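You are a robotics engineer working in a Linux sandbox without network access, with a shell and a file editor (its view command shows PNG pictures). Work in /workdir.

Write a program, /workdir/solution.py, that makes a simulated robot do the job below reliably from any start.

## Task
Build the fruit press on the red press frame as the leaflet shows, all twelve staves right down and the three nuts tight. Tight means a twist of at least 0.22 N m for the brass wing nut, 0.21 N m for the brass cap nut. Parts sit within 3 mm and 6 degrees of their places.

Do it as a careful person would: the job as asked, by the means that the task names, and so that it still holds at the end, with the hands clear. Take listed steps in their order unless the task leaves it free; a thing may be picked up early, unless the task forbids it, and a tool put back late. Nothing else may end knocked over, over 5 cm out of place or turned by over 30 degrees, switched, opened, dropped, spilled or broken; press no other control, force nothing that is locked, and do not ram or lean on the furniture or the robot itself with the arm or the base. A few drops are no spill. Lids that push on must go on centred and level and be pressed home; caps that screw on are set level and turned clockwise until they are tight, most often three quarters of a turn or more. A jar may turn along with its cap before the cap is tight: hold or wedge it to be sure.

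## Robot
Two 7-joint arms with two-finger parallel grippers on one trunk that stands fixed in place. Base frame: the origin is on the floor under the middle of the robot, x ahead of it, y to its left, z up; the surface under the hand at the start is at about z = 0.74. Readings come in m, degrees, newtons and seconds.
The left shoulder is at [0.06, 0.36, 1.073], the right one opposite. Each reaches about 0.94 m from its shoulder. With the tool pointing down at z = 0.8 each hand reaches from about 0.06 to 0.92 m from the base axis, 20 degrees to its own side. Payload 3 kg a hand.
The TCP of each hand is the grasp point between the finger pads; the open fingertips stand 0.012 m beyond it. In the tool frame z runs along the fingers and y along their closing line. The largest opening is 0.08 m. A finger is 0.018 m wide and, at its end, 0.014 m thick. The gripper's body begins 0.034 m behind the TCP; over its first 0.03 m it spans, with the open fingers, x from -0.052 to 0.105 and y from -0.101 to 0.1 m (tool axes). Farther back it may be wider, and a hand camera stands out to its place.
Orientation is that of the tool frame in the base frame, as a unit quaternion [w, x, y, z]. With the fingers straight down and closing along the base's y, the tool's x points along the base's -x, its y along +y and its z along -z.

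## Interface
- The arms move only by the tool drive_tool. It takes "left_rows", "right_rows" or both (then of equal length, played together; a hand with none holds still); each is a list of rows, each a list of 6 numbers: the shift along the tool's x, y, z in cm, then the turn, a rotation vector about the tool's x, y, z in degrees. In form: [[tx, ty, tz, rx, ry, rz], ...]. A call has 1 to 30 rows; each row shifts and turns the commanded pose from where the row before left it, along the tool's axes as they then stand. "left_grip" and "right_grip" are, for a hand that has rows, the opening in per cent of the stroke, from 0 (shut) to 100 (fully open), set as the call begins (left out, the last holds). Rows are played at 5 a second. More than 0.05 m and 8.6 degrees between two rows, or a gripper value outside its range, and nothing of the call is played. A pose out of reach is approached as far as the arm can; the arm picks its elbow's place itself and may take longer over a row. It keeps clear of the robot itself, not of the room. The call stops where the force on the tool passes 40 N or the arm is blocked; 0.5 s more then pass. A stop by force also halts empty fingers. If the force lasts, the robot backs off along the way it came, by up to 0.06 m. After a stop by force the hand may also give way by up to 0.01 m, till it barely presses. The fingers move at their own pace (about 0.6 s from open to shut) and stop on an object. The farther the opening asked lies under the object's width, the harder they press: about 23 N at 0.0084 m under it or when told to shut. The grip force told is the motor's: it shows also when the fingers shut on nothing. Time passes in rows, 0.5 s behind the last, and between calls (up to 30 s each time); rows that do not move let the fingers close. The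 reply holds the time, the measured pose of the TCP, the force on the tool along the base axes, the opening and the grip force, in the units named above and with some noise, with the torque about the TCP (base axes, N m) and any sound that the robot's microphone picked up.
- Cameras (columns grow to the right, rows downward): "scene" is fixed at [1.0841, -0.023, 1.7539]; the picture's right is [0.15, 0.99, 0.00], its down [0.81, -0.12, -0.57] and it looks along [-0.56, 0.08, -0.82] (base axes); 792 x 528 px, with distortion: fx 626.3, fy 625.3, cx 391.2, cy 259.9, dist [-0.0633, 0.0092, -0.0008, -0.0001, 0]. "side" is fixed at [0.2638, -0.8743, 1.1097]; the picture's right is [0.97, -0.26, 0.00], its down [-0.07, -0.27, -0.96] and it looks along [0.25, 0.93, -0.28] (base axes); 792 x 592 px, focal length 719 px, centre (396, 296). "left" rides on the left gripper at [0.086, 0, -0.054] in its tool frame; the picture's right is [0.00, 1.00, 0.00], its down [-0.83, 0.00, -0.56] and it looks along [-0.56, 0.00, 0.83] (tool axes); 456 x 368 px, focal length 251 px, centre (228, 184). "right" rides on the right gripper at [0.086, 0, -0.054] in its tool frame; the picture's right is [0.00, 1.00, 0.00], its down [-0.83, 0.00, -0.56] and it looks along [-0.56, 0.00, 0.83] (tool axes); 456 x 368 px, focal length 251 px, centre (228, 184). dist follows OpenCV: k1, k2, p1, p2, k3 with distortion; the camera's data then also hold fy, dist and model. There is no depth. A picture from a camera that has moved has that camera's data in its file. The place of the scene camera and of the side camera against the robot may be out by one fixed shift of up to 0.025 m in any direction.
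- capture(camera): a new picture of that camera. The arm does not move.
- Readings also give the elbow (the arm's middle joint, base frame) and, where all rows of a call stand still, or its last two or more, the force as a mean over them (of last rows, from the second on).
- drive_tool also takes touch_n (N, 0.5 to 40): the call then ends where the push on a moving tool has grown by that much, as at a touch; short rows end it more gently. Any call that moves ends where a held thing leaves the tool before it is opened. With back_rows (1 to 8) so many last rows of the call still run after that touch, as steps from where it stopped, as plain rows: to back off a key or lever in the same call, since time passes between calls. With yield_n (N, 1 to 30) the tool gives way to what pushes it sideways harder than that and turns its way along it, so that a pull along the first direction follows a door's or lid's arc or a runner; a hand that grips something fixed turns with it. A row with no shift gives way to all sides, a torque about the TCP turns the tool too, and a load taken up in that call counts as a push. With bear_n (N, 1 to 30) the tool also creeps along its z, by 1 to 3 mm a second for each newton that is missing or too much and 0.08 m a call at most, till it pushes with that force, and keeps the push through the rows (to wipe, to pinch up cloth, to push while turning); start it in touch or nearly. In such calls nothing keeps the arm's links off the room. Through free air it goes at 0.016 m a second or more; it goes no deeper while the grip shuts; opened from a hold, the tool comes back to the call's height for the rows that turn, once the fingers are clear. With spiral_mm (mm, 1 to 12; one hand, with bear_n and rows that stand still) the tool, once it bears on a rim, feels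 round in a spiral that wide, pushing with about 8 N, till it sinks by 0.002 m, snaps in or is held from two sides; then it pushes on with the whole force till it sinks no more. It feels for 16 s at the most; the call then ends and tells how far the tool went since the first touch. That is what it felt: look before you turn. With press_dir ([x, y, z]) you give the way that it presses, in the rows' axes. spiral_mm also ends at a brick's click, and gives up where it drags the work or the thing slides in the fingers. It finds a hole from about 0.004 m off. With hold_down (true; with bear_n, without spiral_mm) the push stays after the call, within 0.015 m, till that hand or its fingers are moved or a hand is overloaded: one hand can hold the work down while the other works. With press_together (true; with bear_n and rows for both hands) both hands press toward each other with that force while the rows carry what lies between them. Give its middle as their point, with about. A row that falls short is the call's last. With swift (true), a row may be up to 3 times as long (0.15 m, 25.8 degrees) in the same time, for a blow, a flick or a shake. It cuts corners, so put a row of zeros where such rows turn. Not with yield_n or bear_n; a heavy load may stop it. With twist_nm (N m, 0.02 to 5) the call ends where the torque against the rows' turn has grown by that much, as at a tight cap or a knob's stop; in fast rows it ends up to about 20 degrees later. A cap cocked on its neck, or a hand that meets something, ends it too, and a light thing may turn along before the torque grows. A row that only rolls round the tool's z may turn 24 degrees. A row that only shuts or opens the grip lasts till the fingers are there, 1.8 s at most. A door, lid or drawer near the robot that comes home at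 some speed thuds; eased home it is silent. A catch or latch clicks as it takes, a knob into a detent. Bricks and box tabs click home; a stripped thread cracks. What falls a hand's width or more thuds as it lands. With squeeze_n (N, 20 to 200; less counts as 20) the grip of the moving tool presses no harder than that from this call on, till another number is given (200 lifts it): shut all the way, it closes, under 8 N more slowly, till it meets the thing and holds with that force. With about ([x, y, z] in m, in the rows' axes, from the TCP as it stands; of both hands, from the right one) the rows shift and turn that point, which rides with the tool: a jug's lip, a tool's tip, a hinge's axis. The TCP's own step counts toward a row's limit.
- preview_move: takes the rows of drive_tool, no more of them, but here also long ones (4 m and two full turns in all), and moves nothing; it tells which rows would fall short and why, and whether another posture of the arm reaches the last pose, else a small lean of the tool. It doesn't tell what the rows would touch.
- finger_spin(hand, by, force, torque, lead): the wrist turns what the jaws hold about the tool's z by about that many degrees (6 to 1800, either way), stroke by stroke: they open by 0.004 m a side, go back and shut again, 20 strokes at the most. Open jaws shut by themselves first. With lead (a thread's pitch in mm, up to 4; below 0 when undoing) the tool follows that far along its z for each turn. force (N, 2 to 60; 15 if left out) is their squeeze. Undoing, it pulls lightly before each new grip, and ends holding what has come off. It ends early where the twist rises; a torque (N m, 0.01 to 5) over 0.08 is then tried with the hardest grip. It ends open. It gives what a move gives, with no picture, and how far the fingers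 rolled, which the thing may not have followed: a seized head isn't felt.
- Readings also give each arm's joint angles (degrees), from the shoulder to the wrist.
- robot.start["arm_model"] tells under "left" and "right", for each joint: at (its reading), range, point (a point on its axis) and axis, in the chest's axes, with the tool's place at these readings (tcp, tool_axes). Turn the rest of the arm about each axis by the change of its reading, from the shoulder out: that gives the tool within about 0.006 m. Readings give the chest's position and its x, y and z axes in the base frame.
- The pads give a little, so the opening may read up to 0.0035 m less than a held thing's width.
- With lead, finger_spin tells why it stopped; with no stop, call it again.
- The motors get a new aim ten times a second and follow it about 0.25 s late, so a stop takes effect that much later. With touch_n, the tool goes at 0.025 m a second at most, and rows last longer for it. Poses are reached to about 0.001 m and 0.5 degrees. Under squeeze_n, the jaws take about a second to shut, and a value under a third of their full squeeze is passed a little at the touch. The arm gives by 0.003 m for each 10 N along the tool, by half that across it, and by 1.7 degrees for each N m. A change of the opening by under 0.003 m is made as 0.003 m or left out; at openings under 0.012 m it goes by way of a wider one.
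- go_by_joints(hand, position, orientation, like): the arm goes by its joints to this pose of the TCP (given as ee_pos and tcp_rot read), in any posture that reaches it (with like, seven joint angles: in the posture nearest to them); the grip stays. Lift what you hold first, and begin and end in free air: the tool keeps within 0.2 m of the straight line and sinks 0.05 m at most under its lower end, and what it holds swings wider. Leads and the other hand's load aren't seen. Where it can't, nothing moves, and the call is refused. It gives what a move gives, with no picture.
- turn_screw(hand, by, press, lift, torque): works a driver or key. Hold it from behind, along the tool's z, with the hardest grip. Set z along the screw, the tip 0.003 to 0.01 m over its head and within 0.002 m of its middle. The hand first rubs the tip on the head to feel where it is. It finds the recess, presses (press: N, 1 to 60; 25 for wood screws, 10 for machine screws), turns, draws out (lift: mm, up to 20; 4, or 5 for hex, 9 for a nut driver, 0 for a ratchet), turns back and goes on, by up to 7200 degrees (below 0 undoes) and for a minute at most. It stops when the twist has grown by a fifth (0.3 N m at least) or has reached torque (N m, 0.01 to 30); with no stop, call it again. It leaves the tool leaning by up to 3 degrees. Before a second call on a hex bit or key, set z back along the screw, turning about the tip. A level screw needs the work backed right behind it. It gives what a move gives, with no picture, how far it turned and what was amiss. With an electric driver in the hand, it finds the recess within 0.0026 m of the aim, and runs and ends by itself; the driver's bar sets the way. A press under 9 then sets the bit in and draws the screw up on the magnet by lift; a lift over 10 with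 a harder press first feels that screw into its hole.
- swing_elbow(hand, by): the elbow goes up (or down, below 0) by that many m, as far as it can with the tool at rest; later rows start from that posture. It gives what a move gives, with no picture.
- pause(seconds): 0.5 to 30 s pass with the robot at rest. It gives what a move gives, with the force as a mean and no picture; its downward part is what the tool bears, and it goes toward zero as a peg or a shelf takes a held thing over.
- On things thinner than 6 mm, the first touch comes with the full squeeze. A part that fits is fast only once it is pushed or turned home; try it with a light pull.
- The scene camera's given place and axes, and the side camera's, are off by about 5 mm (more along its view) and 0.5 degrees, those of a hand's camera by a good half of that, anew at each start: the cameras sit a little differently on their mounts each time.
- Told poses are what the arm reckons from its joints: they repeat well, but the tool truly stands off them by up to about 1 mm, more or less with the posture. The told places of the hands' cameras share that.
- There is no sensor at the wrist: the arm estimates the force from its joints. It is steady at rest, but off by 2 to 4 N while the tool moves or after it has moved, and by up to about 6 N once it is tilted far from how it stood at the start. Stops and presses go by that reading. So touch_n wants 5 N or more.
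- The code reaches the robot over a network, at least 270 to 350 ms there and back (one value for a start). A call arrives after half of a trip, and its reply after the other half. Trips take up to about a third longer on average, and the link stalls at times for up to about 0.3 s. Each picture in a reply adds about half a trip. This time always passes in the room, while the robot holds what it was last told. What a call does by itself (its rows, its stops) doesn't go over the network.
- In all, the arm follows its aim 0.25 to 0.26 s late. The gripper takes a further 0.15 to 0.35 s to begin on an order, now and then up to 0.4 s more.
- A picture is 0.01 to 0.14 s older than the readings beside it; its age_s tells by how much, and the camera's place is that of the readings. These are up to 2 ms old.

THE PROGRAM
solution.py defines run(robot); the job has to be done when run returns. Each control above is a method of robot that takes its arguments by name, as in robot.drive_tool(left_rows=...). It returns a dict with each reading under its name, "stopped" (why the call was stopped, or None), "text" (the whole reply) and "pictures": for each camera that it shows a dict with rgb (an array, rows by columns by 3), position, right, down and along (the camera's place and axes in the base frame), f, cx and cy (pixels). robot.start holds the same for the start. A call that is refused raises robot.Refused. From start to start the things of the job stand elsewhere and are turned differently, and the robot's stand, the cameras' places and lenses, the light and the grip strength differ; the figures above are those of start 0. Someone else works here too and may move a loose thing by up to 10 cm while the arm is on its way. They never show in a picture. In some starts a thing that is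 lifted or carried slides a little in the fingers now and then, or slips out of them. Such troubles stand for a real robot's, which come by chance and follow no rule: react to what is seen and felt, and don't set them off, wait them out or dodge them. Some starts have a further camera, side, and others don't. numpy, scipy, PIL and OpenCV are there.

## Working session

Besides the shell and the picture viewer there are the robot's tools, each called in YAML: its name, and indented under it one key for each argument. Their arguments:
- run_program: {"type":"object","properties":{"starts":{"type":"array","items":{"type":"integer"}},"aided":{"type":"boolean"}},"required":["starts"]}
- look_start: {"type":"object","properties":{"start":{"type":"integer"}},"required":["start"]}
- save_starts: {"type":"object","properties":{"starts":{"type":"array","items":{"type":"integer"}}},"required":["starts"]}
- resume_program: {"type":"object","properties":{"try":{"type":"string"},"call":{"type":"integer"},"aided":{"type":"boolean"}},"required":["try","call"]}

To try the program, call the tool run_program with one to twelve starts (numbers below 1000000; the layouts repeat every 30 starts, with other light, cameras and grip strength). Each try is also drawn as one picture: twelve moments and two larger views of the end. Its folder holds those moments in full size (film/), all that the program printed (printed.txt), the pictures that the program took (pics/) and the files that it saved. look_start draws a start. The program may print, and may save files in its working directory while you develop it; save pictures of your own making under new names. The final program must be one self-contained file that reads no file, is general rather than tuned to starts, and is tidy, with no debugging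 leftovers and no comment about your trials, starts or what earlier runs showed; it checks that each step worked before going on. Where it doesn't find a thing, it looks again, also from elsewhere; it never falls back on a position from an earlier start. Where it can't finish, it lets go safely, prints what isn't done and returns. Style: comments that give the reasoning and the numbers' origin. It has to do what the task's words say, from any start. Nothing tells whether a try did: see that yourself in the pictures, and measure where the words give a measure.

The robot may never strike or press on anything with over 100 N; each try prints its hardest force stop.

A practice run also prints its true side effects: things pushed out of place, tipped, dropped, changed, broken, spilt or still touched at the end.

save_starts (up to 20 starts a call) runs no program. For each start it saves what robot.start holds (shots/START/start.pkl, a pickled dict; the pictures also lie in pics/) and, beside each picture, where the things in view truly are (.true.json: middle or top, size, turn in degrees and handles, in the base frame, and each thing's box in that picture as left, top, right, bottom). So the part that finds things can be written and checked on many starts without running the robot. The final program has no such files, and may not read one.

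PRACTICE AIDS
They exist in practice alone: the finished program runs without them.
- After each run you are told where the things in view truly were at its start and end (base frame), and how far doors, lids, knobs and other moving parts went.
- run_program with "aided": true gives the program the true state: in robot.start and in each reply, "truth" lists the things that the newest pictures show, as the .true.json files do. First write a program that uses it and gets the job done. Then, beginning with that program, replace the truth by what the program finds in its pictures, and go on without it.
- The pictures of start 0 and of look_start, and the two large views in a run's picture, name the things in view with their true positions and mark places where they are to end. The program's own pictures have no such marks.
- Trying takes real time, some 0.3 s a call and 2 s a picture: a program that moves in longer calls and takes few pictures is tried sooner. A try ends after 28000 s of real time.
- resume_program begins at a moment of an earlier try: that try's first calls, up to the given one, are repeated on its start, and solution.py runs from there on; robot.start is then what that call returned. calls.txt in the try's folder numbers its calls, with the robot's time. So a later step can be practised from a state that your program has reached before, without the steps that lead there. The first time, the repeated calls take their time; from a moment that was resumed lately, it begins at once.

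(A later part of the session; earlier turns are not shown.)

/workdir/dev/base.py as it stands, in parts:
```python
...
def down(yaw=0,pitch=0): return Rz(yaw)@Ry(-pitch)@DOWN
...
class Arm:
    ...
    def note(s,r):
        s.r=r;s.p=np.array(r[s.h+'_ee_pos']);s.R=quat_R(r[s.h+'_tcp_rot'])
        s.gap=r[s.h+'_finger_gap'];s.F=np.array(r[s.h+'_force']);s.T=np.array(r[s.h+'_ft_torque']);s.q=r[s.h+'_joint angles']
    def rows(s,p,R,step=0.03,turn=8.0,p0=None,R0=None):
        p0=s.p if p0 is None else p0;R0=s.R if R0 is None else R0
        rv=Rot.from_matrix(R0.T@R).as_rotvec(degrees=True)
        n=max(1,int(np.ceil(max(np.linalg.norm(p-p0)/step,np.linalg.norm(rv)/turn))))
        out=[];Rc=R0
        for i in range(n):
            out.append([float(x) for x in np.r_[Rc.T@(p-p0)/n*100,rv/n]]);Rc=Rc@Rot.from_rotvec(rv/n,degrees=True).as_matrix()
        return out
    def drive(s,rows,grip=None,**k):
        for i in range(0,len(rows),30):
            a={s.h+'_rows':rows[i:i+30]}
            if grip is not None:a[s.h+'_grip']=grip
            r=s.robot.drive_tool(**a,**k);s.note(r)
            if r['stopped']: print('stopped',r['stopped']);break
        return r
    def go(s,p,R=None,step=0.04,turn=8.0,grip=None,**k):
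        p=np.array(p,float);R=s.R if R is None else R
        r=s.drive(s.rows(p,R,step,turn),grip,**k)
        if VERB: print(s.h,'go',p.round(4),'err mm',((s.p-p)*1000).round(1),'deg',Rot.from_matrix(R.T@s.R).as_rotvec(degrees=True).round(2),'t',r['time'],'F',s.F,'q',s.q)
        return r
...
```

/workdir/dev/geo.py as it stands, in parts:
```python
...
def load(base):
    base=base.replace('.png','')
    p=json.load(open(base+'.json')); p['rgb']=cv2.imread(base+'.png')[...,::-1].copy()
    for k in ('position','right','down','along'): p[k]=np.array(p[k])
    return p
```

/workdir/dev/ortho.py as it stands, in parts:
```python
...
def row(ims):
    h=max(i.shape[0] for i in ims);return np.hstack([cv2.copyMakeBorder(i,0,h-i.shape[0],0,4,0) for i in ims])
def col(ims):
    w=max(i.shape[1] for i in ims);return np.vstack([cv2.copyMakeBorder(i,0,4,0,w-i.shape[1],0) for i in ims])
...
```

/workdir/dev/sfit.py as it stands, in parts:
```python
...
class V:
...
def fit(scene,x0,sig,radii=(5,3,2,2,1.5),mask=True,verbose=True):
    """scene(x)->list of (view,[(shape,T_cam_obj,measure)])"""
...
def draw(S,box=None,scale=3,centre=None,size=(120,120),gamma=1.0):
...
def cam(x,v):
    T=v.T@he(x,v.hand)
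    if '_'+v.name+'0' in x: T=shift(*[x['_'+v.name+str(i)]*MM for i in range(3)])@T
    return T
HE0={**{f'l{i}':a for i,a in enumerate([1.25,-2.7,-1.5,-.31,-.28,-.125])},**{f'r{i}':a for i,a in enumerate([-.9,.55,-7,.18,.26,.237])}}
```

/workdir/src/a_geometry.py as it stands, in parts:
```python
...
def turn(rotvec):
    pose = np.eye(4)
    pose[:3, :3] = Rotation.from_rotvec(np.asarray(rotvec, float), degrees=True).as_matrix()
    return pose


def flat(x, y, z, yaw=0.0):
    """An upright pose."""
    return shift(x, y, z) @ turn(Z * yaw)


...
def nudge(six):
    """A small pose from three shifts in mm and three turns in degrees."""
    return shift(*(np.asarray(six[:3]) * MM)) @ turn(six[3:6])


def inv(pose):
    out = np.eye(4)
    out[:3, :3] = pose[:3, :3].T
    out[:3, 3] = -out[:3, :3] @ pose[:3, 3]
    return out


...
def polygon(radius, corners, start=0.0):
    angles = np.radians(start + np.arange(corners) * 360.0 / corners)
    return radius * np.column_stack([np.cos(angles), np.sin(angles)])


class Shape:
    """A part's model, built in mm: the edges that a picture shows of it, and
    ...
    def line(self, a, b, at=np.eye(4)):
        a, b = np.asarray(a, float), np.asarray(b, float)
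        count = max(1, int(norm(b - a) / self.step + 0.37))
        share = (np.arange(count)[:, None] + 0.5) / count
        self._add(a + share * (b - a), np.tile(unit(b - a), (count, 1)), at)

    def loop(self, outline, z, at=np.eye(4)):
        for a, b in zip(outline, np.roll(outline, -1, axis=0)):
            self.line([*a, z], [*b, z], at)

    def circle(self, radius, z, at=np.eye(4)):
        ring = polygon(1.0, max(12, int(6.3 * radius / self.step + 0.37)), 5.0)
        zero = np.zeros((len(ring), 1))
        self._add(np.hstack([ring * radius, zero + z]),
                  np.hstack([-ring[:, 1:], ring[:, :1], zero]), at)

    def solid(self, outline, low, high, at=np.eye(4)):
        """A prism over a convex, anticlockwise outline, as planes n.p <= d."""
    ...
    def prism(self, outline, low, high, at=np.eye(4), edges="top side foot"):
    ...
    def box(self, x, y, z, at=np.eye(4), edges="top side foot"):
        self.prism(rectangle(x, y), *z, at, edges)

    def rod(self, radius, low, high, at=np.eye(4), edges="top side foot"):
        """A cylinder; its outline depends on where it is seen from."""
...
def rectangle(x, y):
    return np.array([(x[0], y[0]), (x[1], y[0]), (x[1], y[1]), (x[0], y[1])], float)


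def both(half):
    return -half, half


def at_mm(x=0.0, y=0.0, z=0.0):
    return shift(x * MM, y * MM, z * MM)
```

View /workdir/v/a.png

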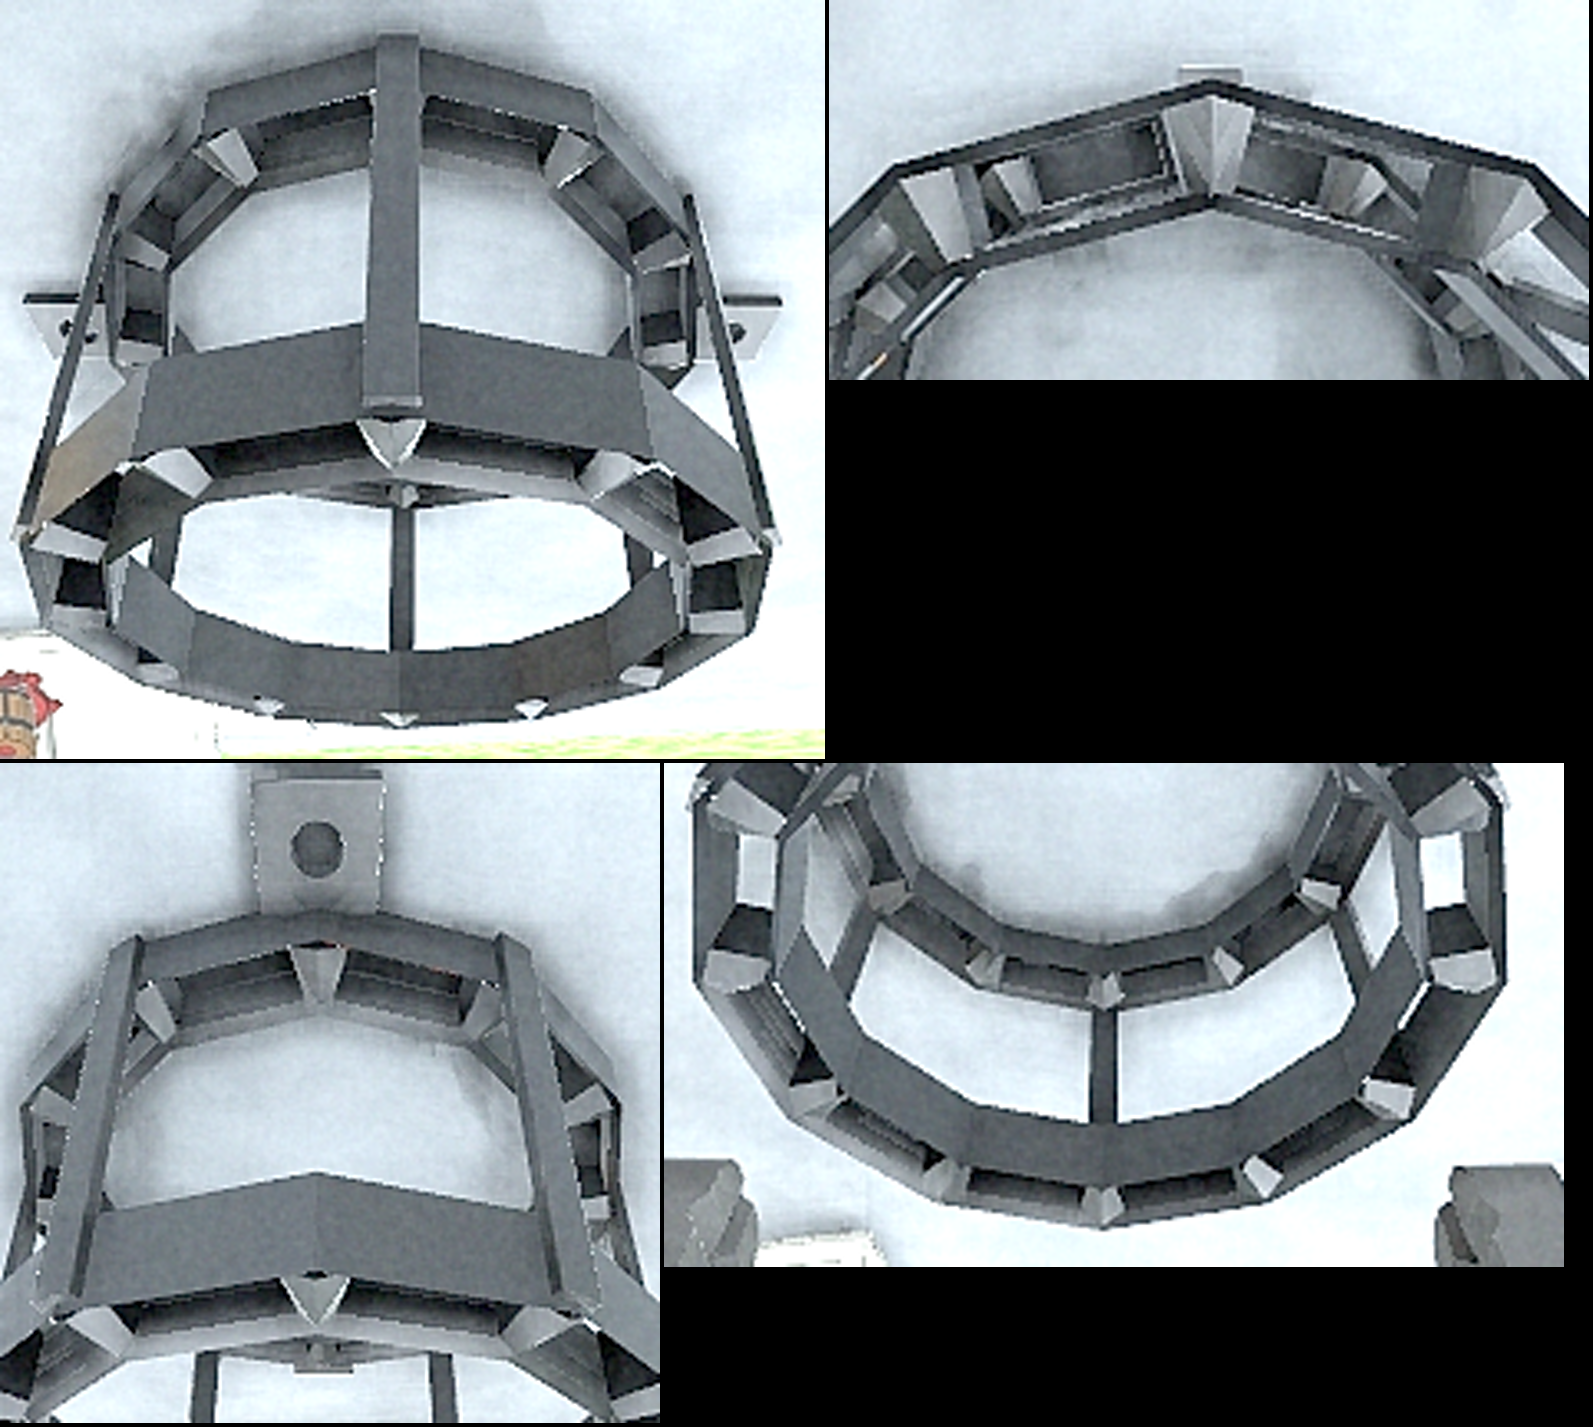

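```bash
cd /workdir/dev; cat > f4.py <<'E'
from sfit import *
from functools import lru_cache
import json
X3=json.load(open('f3.json'));HE={k:X3[k] for k in HE0}
def job(name,build,p0,vs,pose,sigs={},radii=(4,3,2,1.5),free=(0,1,5),sp=3):
    keys=list(p0);b=lru_cache(None)(build)
    x={**HE,**p0,**{f'p{i}':0 for i in range(6)}};sig={k:2 for k in keys};sig.update({f'p{i}':sp for i in free});sig.update(sigs)
    def scene(x): return [(v,[(b(*[x[k] for k in keys]),inv(cam(x,v))@pose@nudge([x[f'p{i}'] for i in range(6)]),True)]) for v in vs]
    x=fit(scene,x,sig,radii,verbose=False)
    for v in vs:
        for i in range(3): x['_'+v.name+str(i)]=0;sig['_'+v.name+str(i)]=.3
    print(name);x=fit(scene,x,sig,(2,1.5));return scene(x)
def cage(ao,ai,so,si,t0,t1,b1,sr0,sr1,sw,st,lw,ll,lt,lr,ly,dw):
    s=Shape(4);c=np.cos(np.radians(15));t=np.tan(np.radians(15))
    for z0,z1 in((0,b1),(t0,t1)):
        for k in range(12):
            a=turn(Z*(15+30*k))
            s.solid([(so,-so*t),(ao,-ao*t),(ao,ao*t),(so,so*t)],z0,z1-2,a);s.solid([(ai,-ai*t),(si,-si*t),(si,si*t),(ai,ai*t)],z0,z1-2,a)
            s.solid([(si,dw),(so,dw),(so,so*t),(si,si*t+.2)],z0,z1-2,a);s.solid([(si,-si*t-.2),(so,-so*t),(so,-dw),(si,-dw)],z0,z1-2,a)
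            s.solid([(ao-.8,-ao*t),(ao,-ao*t),(ao,ao*t),(ao-.8,ao*t)],z0,z1,a);s.solid([(ai,-ai*t),(ai+.8,-ai*t),(ai+.8,ai*t),(ai,ai*t)],z0,z1,a)
            for r in(ao,ai):
                for z in (z0,z1): s.line((r,-r*t+2,z),(r,r*t-2,z),a)
            if z0>0:
                for r in(so,si): s.line((r,-11,z0),(r,11,z0),a);s.line((r,-11,z1-3),(r,11,z1-3),a)
                for g in(-1,1): s.line((si+1,g*dw,z0),(so-1,g*dw,z0),a)
    for k in range(6): s.box((sr0,sr1),both(sw),(0,st),turn(Z*60*k),'side')
    for g in(90,-90):
        s.box((74,ll),both(lw),(0,lt),turn(Z*g),'top');s.circle(lr,lt,turn(Z*g)@at_mm(ly))
    return s
def head(bl,bw,b0,b1,hr,hx,pr,pt,cr,ct,sr,s1,q,q1,tr,tt):
    s=Shape(4);s.box(both(bl),both(bw),(b0,b1))
    for g in(-1,1): s.circle(hr,b1,at_mm(g*hx))
    s.rod(pr,0,pt);s.rod(cr,b1,ct,edges='top side');s.rod(sr,ct,s1,edges='side');s.box(both(q),both(q),(s1,q1),edges='top side');s.rod(tr,q1,tt,edges='top side')
    return s
def handle(h,ht,q,r,zc,l):
    s=Shape(2);s.box(both(h),both(h),(0,ht),edges='top side');s.loop(rectangle(both(q),both(q)),ht)
    for k in range(4):
        a=turn(Z*90*k)@at_mm(0,0,zc)@turn(Y*90);s.rod(r,h+1,l-r,a,'side');s.line((l-1.0,-1.5,zc+1),(l-1.0,1.5,zc+1),turn(Z*90*k))
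    return s
def collar(r,h,ri):
    s=Shape(2);s.rod(r,0,h);s.circle(ri,h);return s
def cap(R,H,z,r):
    s=Shape(2);s.prism(polygon(R,10),z,H,edges='top side');s.rod(r,0,z,edges='side foot');return s
def wing(r,h,ri,t,a0,a1,b0,b1,c0,c1,d0,d1,e0,e1,f0,f1):
    s=Shape(1.5);s.rod(r,0,h);s.circle(ri,h);s.circle(ri,0)
    for g in(0,180): s.prism(np.array([(a0,a1),(b0,b1),(c0,c1),(d0,d1),(e0,e1),(f0,f1)]),-t,t,turn(Z*g)@turn(X*90),'top foot')
    return s
if __name__=='__main__':
    AL=sorted(glob.glob(A+'*_left.png'));AR=sorted(glob.glob(A+'*_right.png'));BL=sorted(glob.glob(B+'*_left.png'));BR=sorted(glob.glob(B+'*_right.png'))
    S1=job('cage',cage,dict(ao=73,ai=57,so=71,si=59.5,t0=66,t1=86,b1=20,sr0=74.5,sr1=77.5,sw=4,st=84,lw=10,ll=97,lt=3,lr=4.5,ly=86,dw=13.7),[V(f) for f in AL[8:16]],flat(.586,.357,.74,-11),radii=(5,4,3,2,2))
    S2=job('head',head,dict(bl=140,bw=14,b0=42,b1=58,hr=4.5,hx=125,pr=55,pt=14,cr=13,ct=67,sr=7,s1=121,q=5,q1=131,tr=3.8,tt=143.5),[V(f) for f in AR[13:20]],flat(.607,-.501,.74,-86),radii=(7,5,4,3,2))
    cv2.imwrite('../v/a.png',col([row(draw([S1[2],S1[4]],box=(228,150),size=(260,260),scale=3,gamma=.6)),row(draw([S2[5]],box=(228,150),size=(440,230),scale=2.3)+draw([S2[4]],box=(228,160),size=(180,180),scale=3))]))
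E
time python3 f4.py
```

```text
cage
n 5498 inl 0.91 mad 0.13
{'ao': (73.46, 0.04), 'ai': (58.54, 0.03), 'so': (71.5, 0.04), 'si': (60.54, 0.04), 't0': (70.14, 0.06), 't1': (88.15, 0.06), 'b1': (14.23, 0.06), 'sr0': (74.68, 0.05), 'sr1': (77.32, 0.05), 'sw': (3.92, 0.02), 'st': (84.0, 2.0), 'lw': (10.8, 0.06), 'll': (96.86, 0.1), 'lt': (3.95, 0.1), 'lr': (4.55, 0.05), 'ly': (86.12, 0.09), 'dw': (13.48, 0.05), 'p0': (0.57, 0.11), 'p1': (-0.26, 0.11), 'p5': (0.39, 0.01)}
head
n 2832 inl 0.92 mad 0.16
{'bl': (140.54, 0.13), 'bw': (14.07, 0.02), 'b0': (41.09, 0.18), 'b1': (56.59, 0.17), 'hr': (4.52, 0.04), 'hx': (125.74, 0.12), 'pr': (55.05, 0.06), 'pt': (12.06, 0.21), 'cr': (12.96, 0.05), 'ct': (64.57, 0.19), 'sr': (7.03, 0.04), 's1': (121.0, 2.0), 'q': (4.98, 0.05), 'q1': (130.1, 0.18), 'tr': (2.98, 0.04), 'tt': (142.75, 0.14), 'p0': (-0.5, 0.12), 'p1': (0.26, 0.15), 'p5': (0.22, 0.01)}
real	0m5.986s
user	0m7.338s
sys	0m0.158s
```

View /workdir/v/a.png

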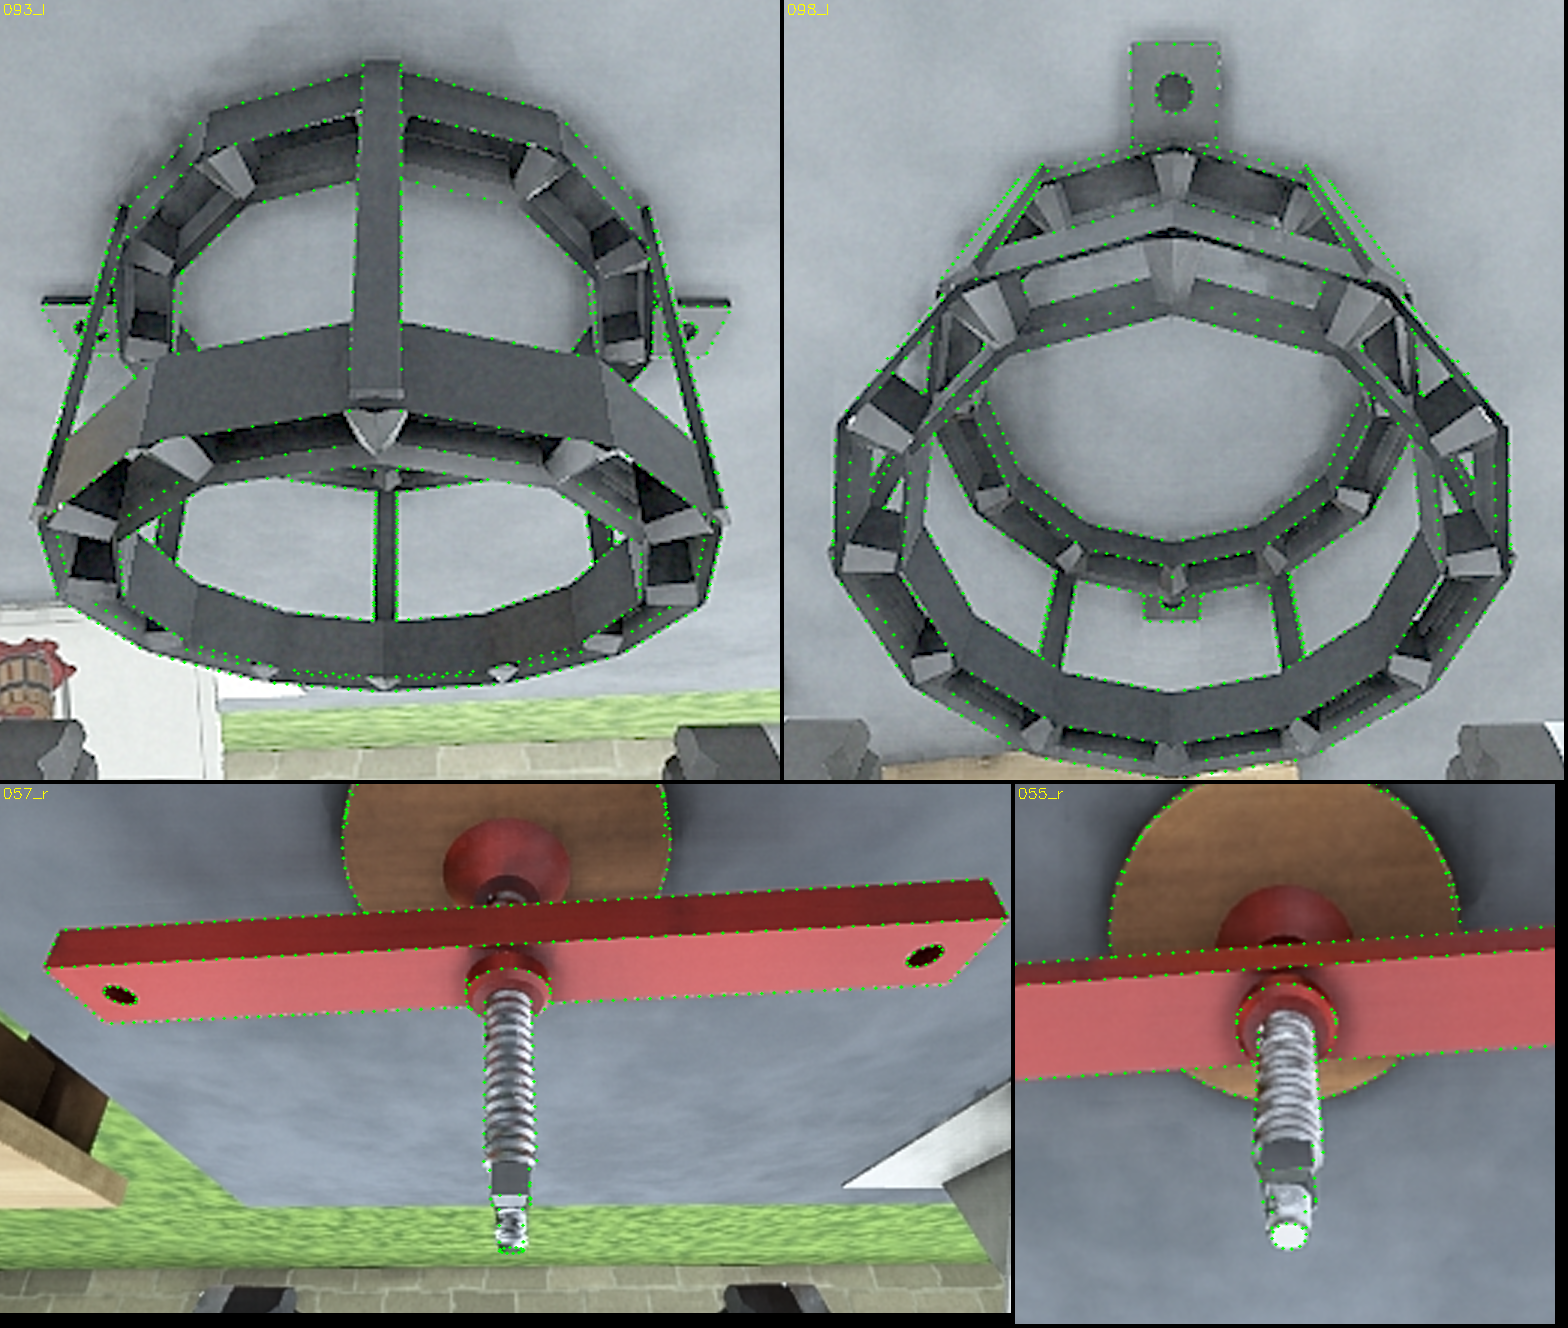

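```bash
cd /workdir/dev; cat > f5.py <<'E'
from f4 import *
AL=sorted(glob.glob(A+'*_left.png'));AR=sorted(glob.glob(A+'*_right.png'));BL=sorted(glob.glob(B+'*_left.png'));BR=sorted(glob.glob(B+'*_right.png'))
S3=job('handle',handle,dict(h=11,ht=11,q=5.5,r=5,zc=5.5,l=55),[V(f) for f in BL[5:9]],flat(.3443,.2743,.74,9),radii=(9,7,5,4,3,2),sp=6)
S4=job('collar',collar,dict(r=12,h=8,ri=4.5),[V(f) for f in BR[9:11]+AR[8:9]],flat(.439,-.185,.74),free=(0,1))
S5=job('cap',cap,dict(R=14.5,H=22,z=10,r=11.5),[V(f) for f in BR[5:9]],flat(.457,-.451,.74,-2),radii=(7,5,4,3,2))
w0=dict(r=8.5,h=13.5,ri=4,t=1.5,a0=8,a1=4.5,b0=15.5,b1=7,c0=21.5,c1=16.5,d0=19.3,d1=24.5,e0=14,e1=24,f0=8,f1=14)
S6=job('wing',wing,w0,[V(f) for f in BR[1:5]],flat(.360,-.1115,.7485,-90)@turn(X*90),free=range(6),sigs=dict(a0=0,f0=0,p3=8,p4=8,p5=8))
cv2.imwrite('../v/a.png',col([row(draw(S3[:4],centre=(0,0,5),size=(240,240),scale=1.6,gamma=.7)),row(draw(S5[1:3],centre=(0,0,10),size=(100,100),scale=3)+draw(S4[:1],centre=(0,0,5),size=(60,100),scale=3)+draw(S6[1::2],centre=(0,0,12),size=(110,100),scale=3))]))
E
time python3 f5.py
```

```text
handle
n 927 inl 0.54 mad 0.64
{'h': (11.68, 0.06), 'ht': (11.17, 0.41), 'q': (4.81, 0.09), 'r': (4.38, 0.03), 'zc': (7.83, 0.41), 'l': (55.79, 0.24), 'p0': (-0.86, 0.22), 'p1': (-0.67, 0.18), 'p5': (-2.57, 0.06)}
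collar
n 282 inl 0.99 mad 0.06
{'r': (12.44, 0.04), 'h': (1.45, 1.09), 'ri': (3.96, 0.09), 'p0': (-0.39, 0.18), 'p1': (-0.15, 0.18)}
cap
n 344 inl 0.79 mad 0.33
{'R': (13.88, 0.03), 'H': (23.6, 0.11), 'z': (10.0, 2.0), 'r': (11.01, 0.07), 'p0': (-4.9, 0.18), 'p1': (-0.13, 0.16), 'p5': (2.7, 0.31)}
wing
n 912 inl 0.88 mad 0.27
{'r': (8.03, 0.04), 'h': (13.3, 0.07), 'ri': (3.91, 0.07), 't': (0.0, 0.04), 'a1': (2.81, 0.11), 'b0': (15.38, 0.14), 'b1': (5.65, 0.14), 'c0': (20.97, 0.09), 'c1': (14.58, 0.14), 'd0': (19.0, 0.1), 'd1': (23.44, 0.13), 'e0': (13.33, 0.11), 'e1': (22.79, 0.14), 'f1': (14.12, 0.13), 'p0': (0.33, 0.16), 'p1': (1.38, 0.4), 'p2': (1.99, 0.23), 'p3': (-1.31, 0.26), 'p4': (0.46, 0.12), 'p5': (-0.03, 0.26)}
real	0m1.537s
user	0m1.618s
sys	0m0.087s
```

View /workdir/v/a.png

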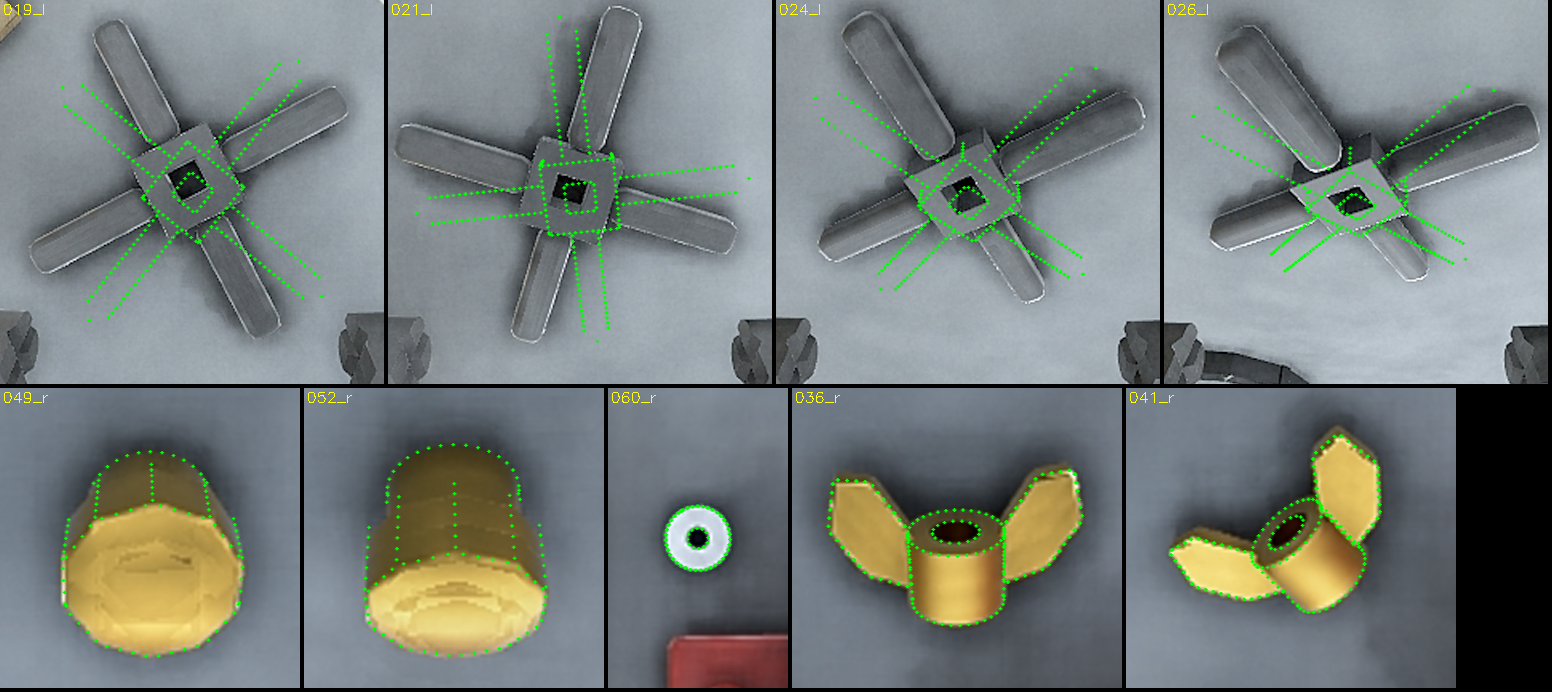

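```bash
cd /workdir/dev; cat > f5.py <<'E'
from f4 import *
AL=sorted(glob.glob(A+'*_left.png'));AR=sorted(glob.glob(A+'*_right.png'));BL=sorted(glob.glob(B+'*_left.png'));BR=sorted(glob.glob(B+'*_right.png'))
S3=job('handle',handle,dict(h=11.5,ht=12,q=5.4,r=5.5,zc=6,l=55),[V(f) for f in BL[5:9]],flat(.3430,.2743,.74,-17),radii=(9,7,5,4,3,2),sp=6)
S4=job('collar',collar,dict(r=12,h=8,ri=4.5),[V(f) for f in BR[9:11]+AR[8:9]+AR[2:6]],flat(.439,-.185,.74),free=(0,1),sigs=dict(h=0))
w0=dict(r=8,h=13,ri=4,t=2,a0=8,a1=3.3,b0=15.4,b1=5.65,c0=21,c1=14.6,d0=19,d1=23.4,e0=13.3,e1=22.8,f0=8,f1=14.1)
S6=job('wing',wing,w0,[V(f) for f in BR[1:5]],flat(.360,-.1112,.748,-90)@turn(X*90),free=range(6),sigs=dict(a0=0,f0=0,p3=8,p4=8,p5=8,t=0))
S7=job('wing',wing,w0,[V(f) for f in BL[1:5]],flat(.3125,.0715,.748,52)@turn(X*90),free=range(6),sigs=dict(a0=0,f0=0,p3=8,p4=8,p5=8,t=0),radii=(12,9,7,5,3,2))
cv2.imwrite('../v/a.png',col([row(draw(S3[:4],centre=(0,0,5),size=(240,240),scale=1.6,gamma=.7)),row(draw(S6[1::2]+S7[1::2],centre=(0,0,12),size=(110,100),scale=3.5))]))
E
time python3 f5.py
```

```text
handle
n 966 inl 0.91 mad 0.21
{'h': (13.94, 0.05), 'ht': (12.21, 0.39), 'q': (5.48, 0.04), 'r': (6.3, 0.02), 'zc': (6.13, 0.41), 'l': (58.91, 0.21), 'p0': (0.55, 0.18), 'p1': (-4.56, 0.2), 'p5': (0.07, 0.02)}
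collar
n 578 inl 0.94 mad 0.11
{'r': (12.2, 0.03), 'ri': (3.8, 0.07), 'p0': (-0.36, 0.12), 'p1': (-0.23, 0.12)}
wing
n 657 inl 0.92 mad 0.15
{'r': (8.49, 0.05), 'h': (13.22, 0.07), 'ri': (4.07, 0.06), 'a1': (3.76, 0.13), 'b0': (15.28, 0.18), 'b1': (6.56, 0.17), 'c0': (20.91, 0.1), 'c1': (15.09, 0.17), 'd0': (19.06, 0.11), 'd1': (23.63, 0.14), 'e0': (13.08, 0.11), 'e1': (23.02, 0.15), 'f1': (14.92, 0.13), 'p0': (0.65, 0.16), 'p1': (0.5, 0.44), 'p2': (1.43, 0.25), 'p3': (-0.06, 0.23), 'p4': (0.31, 0.13), 'p5': (0.05, 0.33)}
wing
n 685 inl 0.91 mad 0.2
{'r': (8.48, 0.05), 'h': (13.05, 0.06), 'ri': (4.18, 0.07), 'a1': (3.33, 0.08), 'b0': (15.12, 0.13), 'b1': (6.28, 0.12), 'c0': (20.66, 0.1), 'c1': (15.1, 0.16), 'd0': (18.48, 0.11), 'd1': (23.65, 0.15), 'e0': (12.92, 0.15), 'e1': (22.36, 0.17), 'f1': (14.61, 0.15), 'p0': (0.31, 0.16), 'p1': (1.26, 0.46), 'p2': (-4.84, 0.17), 'p3': (-0.67, 0.2), 'p4': (-0.39, 0.1), 'p5': (0.66, 0.31)}
real	0m1.357s
user	0m1.468s
sys	0m0.087s
```

View /workdir/v/a.png

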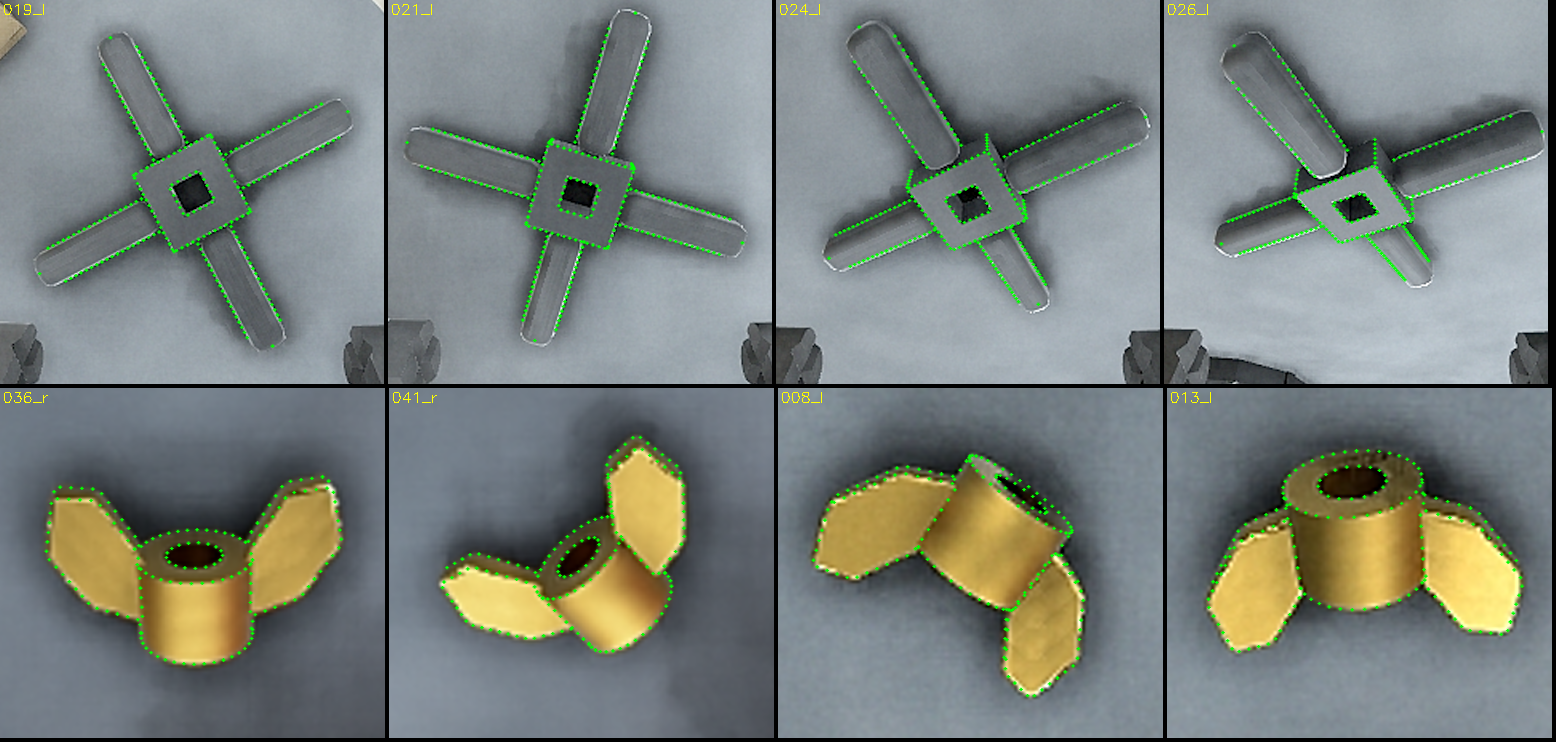

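```bash
cd /workdir/dev
cat > ex4.py <<'E'
def run(robot):
    L=Arm(robot,'left');A=Arm(robot,'right')
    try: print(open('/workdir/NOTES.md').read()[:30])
    except Exception as e: print('noread',e)
    import os;print(os.getcwd(),os.cpu_count())
    L.go([0.45,0.40,1.15],down())
    def mount():
        p=robot.capture(camera='right')['pictures']['right'];print(' mount',(A.R.T@(p['position']-A.p)*1e3).round(2),(A.R.T@p['along']).round(4),(A.R.T@p['right']).round(4))
    def err(t,R): return ((A.p-t)*1e3).round(1).tolist(),Rot.from_matrix(R.T@A.R).as_rotvec(degrees=True).round(2).tolist(),A.F.tolist(),A.r['time']
    for t,R in (([0.5,-0.1,1.05],down(0)),([0.6,-0.3,1.0],down(90)),([0.4,-0.05,1.05],down(170))):
        t=np.array(t);A.go(t,R);print('arrive',err(t,R))
        A.note(robot.pause(seconds=1));print('pause',err(t,R));mount()
        for i in range(3): A.go(t,R);print('corr',err(t,R))
        for d in (0.005,0.02,0.03):
            A.drive([[0,0,d*100/3,0,0,0]]*3);t=t-[0,0,d];print('down',d,err(t,R))
        A.go(t+[0,0,.06])
    print(robot.preview_move(right_rows=[[0,0,0,0,0,-200]])['text'])
    print(robot.preview_move(right_rows=[[0,0,0,0,0,20]]).keys())
    # probe hand outline on the right post (0.5,-0.175), top 0.957
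    A.go([0.5,-0.25,1.05],down(90))
    for depth in (-0.004,0.005,0.015,0.025,0.04):
        z=0.957-0.034-depth
        A.go([0.5,-0.175-0.07,z],down(90))
        r=A.drive(A.rows(np.array([0.5,-0.175-0.012,z]),down(90),step=0.003),touch_n=6)
        print('depth',depth,'dy',round(-0.175-A.p[1],4),A.F)
        A.go([0.5,-0.175-0.07,z],down(90))
    print(r['text'])
    A.go([0.5,-0.25,1.05],down(90))
    for off in (0.06,0.095,0.104,0.11):
        A.go([0.5+off,-0.175,0.96],down(90))
        r=A.drive(A.rows(np.array([0.5+off,-0.175,0.89]),down(90),step=0.004),touch_n=6)
        print('off',off,'dz',round(0.957-A.p[2],4),A.F)
        A.go([0.5+off,-0.175,0.96],down(90))
    A.go([0.5,-0.25,1.05],down(90))
    for off,side in ((0.086,0),(0.1,0),(0.112,0),(0.086,0.022),(0.055,0)):
        A.go([0.5+side,-0.175+off,0.98],down(90))
        r=A.drive(A.rows(np.array([0.5+side,-0.175+off,0.87]),down(90),step=0.004),touch_n=6)
        print('cam off',off,side,'dz',round(0.957-A.p[2],4),A.F)
        A.go([0.5+side,-0.175+off,0.98],down(90))
    A.go([0.5,-0.25,1.05],down(90));A.go([0.33,-0.4,1.05],down(0));A.go([0.33,-0.4,0.77],down(0),grip=0)
    r=A.drive(A.rows(np.array([0.33,-0.4,0.74]),down(0),step=0.002),touch_n=6);print('table',A.p,A.F,r['right_grasp_force'])
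    A.go(A.p+[0,0,0.2])
E
cat base.py ex4.py > ../solution.py
```

```text
(no output)
```

run_program:
  starts: [2]
  aided: true

```text
start 2: the program ran to its end; ended at 161 s after 83 calls; force stops 1, the hardest at 64 N; side effects: none; picture: runs/006_start2/film.png
truly, at the start (base frame, m): black hoop cage middle [0.586, 0.357, 0.784], turned -11.0 degrees; beech stave middle [0.36, 0.165, 0.804], turned -90.0 degrees; beech stave middle [0.406, 0.165, 0.804], turned -90.0 degrees; beech stave middle [0.452, 0.165, 0.804], turned -90.0 degrees; beech stave middle [0.498, 0.165, 0.804], turned -90.0 degrees; beech stave middle [0.544, 0.165, 0.804], turned -90.0 degrees; beech stave middle [0.59, 0.165, 0.804], turned -90.0 degrees; beech stave middle [0.36, -0.265, 0.804], turned -90.0 degrees; beech stave middle [0.406, -0.265, 0.804], turned -90.0 degrees; beech stave middle [0.452, -0.265, 0.804], turned -90.0 degrees; beech stave middle [0.498, -0.265, 0.804], turned -90.0 degrees; beech stave middle [0.544, -0.265, 0.804], turned -90.0 degrees; beech stave middle [0.59, -0.265, 0.804], turned -90.0 degrees; press head middle [0.607, -0.501, 0.812], turned -86.0 degrees; steel collar middle [0.572, 0.109, 0.744], turned -179.0 degrees; steel collar middle [0.439, -0.185, 0.744], turned -82.0 degrees
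truly, at the end (base frame, m): black hoop cage middle [0.586, 0.357, 0.784], turned -11.0 degrees; beech stave middle [0.36, 0.165, 0.804], turned -90.0 degrees; beech stave middle [0.406, 0.165, 0.804], turned -90.0 degrees; beech stave middle [0.452, 0.165, 0.804], turned -90.0 degrees; beech stave middle [0.498, 0.165, 0.804], turned -90.0 degrees; beech stave middle [0.544, 0.165, 0.804], turned -90.0 degrees; beech stave middle [0.59, 0.165, 0.804], turned -90.0 degrees; beech stave middle [0.36, -0.265, 0.804], turned -90.0 degrees; beech stave middle [0.406, -0.265, 0.804], turned -90.0 degrees; beech stave middle [0.452, -0.265, 0.804], turned -90.0 degrees; beech stave middle [0.498, -0.265, 0.804], turned -90.0 degrees; beech stave middle [0.544, -0.265, 0.804], turned -90.0 degrees; beech stave middle [0.59, -0.265, 0.804], turned -90.0 degrees; press head middle [0.607, -0.501, 0.812], turned -86.0 degrees; steel collar middle [0.572, 0.109, 0.744], turned -179.0 degrees; steel collar middle [0.439, -0.185, 0.744], turned -82.0 degrees
, 0.002]
right_force: [0.2, -0.6, 1.5]
right_ft_torque: [0.1, 0.05, 0.04]
right_finger_gap: 0.08
right_grasp_force: 0.0
right_joint angles: [9.2, 4.6, 7.0, 145.5, -0.8, 30.1, -73.0]
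right_elbow: [0.164, -0.3331, 1.381]
right joints allow a turn about the tool's z of: [190.0, -130.0]
chest position: [0.0001, 0.0002, 1.073]
chest axes: [[1.0, 0.0, 0.0], [0.0, 1.0, 0.0], [0.0, 0.0, 1.0]]
stopped in row 6 (right hand): the force on the tool changed by as much as was asked; the commanded pose now lies on the row's line, as far along as the tool got
stopped stopped in row 4 (right hand): the force on the tool passed its limit at 64 N (the readings are from after the stop); the commanded pose is now the measured one
stopped stopped in row 2 (right hand): the force on the tool changed by as much as was asked; the commanded pose now lies on the row's line, as far along as the tool got
off 0.06 dz -0.0118 [-0.2 -0.2  0.3]
stopped stopped in row 11 (right hand): the force on the tool changed by as much as was asked; the commanded pose now lies on the row's line, as far along as the tool got
off 0.095 dz 0.0344 [-0.4 -1.2  0. ]
stopped stopped in row 18 (right hand): the force on the tool changed by as much as was asked; the commanded pose now lies on the row's line, as far along as the tool got
off 0.104 dz 0.0665 [ 1.  -0.3  1.5]
off 0.11 dz 0.0658 [-0.1 -0.4  1.7]
stopped stopped in row 21 (right hand): the force on the tool changed by as much as was asked; the commanded pose now lies on the row's line, as far along as the tool got
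cam off 0.086 0 dz 0.0544 [-0.6  2.3  0.7]
stopped stopped in row 20 (right hand): the force on the tool changed by as much as was asked; the commanded pose now lies on the row's line, as far along as the tool got
cam off 0.1 0 dz 0.0504 [-0.5  0.3 -1. ]
stopped stopped in row 26 (right hand): the force on the tool changed by as much as was asked; the commanded pose now lies on the row's line, as far along as the tool got
cam off 0.112 0 dz 0.074 [-1.2 -2.  -0.4]
cam off 0.086 0.022 dz 0.0887 [ 0.4  0.5 -0.5]
stopped stopped in row 27 (right hand): the force on the tool changed by as much as was asked; the commanded pose now lies on the row's line, as far along as the tool got
cam off 0.055 0 dz 0.0772 [0.1 1.  0.5]
stopped stopped in row 12 (right hand): the force on the tool changed by as much as was asked; the commanded pose now lies on the row's line, as far along as the tool got
table [ 0.3292 -0.4004  0.7523] [ 0.9 -2.2  1.3] 32.2
```

```bash
cd /workdir; grep -v '^left_\|^chest\|^stopped stopped' runs/006*/printed.txt | cut -c1-330
```

```text
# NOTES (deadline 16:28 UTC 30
/workdir/runs/006_start2 2
arrive ([-0.4, 0.0, -0.2], [0.11, -0.11, 0.0], [-0.5, -2.9, 0.6], 4.4)
pause ([-0.2, -0.2, 0.1], [0.0, 0.0, 0.0], [-0.6, -2.6, 0.6], 6.2)
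 mount [ 85.9  -0.2 -54. ] [-0.563   0.0019  0.8265] [ 2.2e-03  1.0e+00 -8.0e-04]
corr ([-0.2, -0.2, 0.1], [0.0, 0.0, 0.0], [-0.7, -2.6, 0.6], 7.7)
corr ([0.3, 0.8, 0.1], [0.0, 0.0, 0.0], [-1.1, -2.7, 1.1], 8.8)
corr ([-0.2, -0.1, 0.0], [0.0, 0.0, 0.0], [-1.6, -1.9, 1.5], 9.8)
down 0.005 ([-0.4, -0.1, 0.1], [0.0, 0.0, 0.0], [-0.4, -1.9, 1.2], 11.3)
down 0.02 ([-0.1, 0.2, -0.4], [0.0, 0.0, 0.0], [-1.6, -0.3, 0.4], 12.7)
down 0.03 ([-0.3, 0.0, -0.4], [0.0, 0.0, 0.0], [1.1, -0.8, 0.7], 14.2)
arrive ([1.2, 0.4, -0.1], [-0.16, 0.0, -0.4], [-0.6, 0.9, 0.1], 18.7)
pause ([0.9, 0.4, -0.3], [-0.24, 0.08, -0.08], [-1.6, 0.6, -0.3], 20.6)
 mount [ 86.28  -0.75 -53.88] [-5.633e-01  1.000e-04  8.262e-01] [0.0026 1.     0.0016]
corr ([-0.3, -0.6, 0.5], [0.49, -0.0, -0.08], [0.6, -0.6, 0.1], 22.1)
corr ([0.6, 0.3, -0.6], [-0.24, 0.08, -0.16], [-0.8, -0.7, 0.3], 23.2)
corr ([-0.6, 0.8, 0.5], [-0.24, 0.08, 0.4], [-0.6, -1.3, -1.6], 24.2)
down 0.005 ([-1.0, 0.3, 0.1], [-0.24, 0.08, 0.4], [-1.3, 0.0, -0.2], 25.7)
down 0.02 ([-0.6, 0.4, 0.1], [-0.24, 0.08, 0.4], [1.3, -0.2, 2.0], 27.1)
down 0.03 ([-0.9, 0.2, -0.1], [-0.0, -0.32, 0.4], [1.3, -0.6, -1.5], 28.6)
arrive ([-1.0, -0.3, -0.3], [0.0, 0.0, -0.02], [-0.6, -0.6, -1.1], 32.9)
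pause ([-1.1, -0.3, -0.3], [0.0, 0.0, -0.02], [-0.1, -0.4, -1.4], 34.8)
 mount [ 86.53   0.1  -54.2 ] [-5.616e-01  8.000e-04  8.274e-01] [2.500e-03 9.999e-01 8.000e-04]
corr ([0.5, 0.0, -0.5], [0.0, 0.0, -0.02], [-1.5, -0.7, -1.5], 36.3)
corr ([0.4, 0.0, -0.5], [0.0, 0.0, -0.02], [-1.6, -0.7, -1.5], 37.3)
corr ([-0.7, 0.8, 0.8], [0.0, 0.0, -0.02], [-0.5, -0.2, -2.1], 38.3)
down 0.005 ([-0.8, 0.5, 0.8], [0.0, 0.0, -0.13], [0.3, -0.1, -0.2], 39.8)
down 0.02 ([-0.4, 0.4, 0.9], [0.0, 0.0, -0.13], [-0.4, 0.9, 1.6], 41.2)
down 0.03 ([-0.8, 0.1, 1.3], [0.0, 0.0, -0.02], [0.9, 1.1, -0.7], 42.6)
right hand would fall short: row 1 (row 1: joint 2, 7 at its end (1 is at the shoulder); short by 0.001 m and 64.0 degrees; another posture of the arm reaches the last pose)
dict_keys(['stopped', 'text', 'every row is in reach', 'truth', 'pictures'])
depth -0.004 dy 0.0113 [-1.4 -3.  -0.3]
depth 0.005 dy 0.021 [-0.9 -2.6  0.8]
depth 0.015 dy 0.0558 [-1.2 -2.7  0. ]
depth 0.025 dy 0.0557 [ 1.1 -1.9 -0.1]
depth 0.04 dy 0.0557 [ 0.2 -0.6  1.5]
time: 74.1
right_ee_pos: [0.4991, -0.2307, 0.8829]
right_tcp_rot: [-0.001, -0.707, 0.707, 0.002]
right_force: [0.2, -0.6, 1.5]
right_ft_torque: [0.1, 0.05, 0.04]
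right_finger_gap: 0.08
right_grasp_force: 0.0
right_joint angles: [9.2, 4.6, 7.0, 145.5, -0.8, 30.1, -73.0]
right_elbow: [0.164, -0.3331, 1.381]
right joints allow a turn about the tool's z of: [190.0, -130.0]
stopped in row 6 (right hand): the force on the tool changed by as much as was asked; the commanded pose now lies on the row's line, as far along as the tool got
off 0.06 dz -0.0118 [-0.2 -0.2  0.3]
off 0.095 dz 0.0344 [-0.4 -1.2  0. ]
off 0.104 dz 0.0665 [ 1.  -0.3  1.5]
off 0.11 dz 0.0658 [-0.1 -0.4  1.7]
cam off 0.086 0 dz 0.0544 [-0.6  2.3  0.7]
cam off 0.1 0 dz 0.0504 [-0.5  0.3 -1. ]
cam off 0.112 0 dz 0.074 [-1.2 -2.  -0.4]
cam off 0.086 0.022 dz 0.0887 [ 0.4  0.5 -0.5]
cam off 0.055 0 dz 0.0772 [0.1 1.  0.5]
table [ 0.3292 -0.4004  0.7523] [ 0.9 -2.2  1.3] 32.2
```

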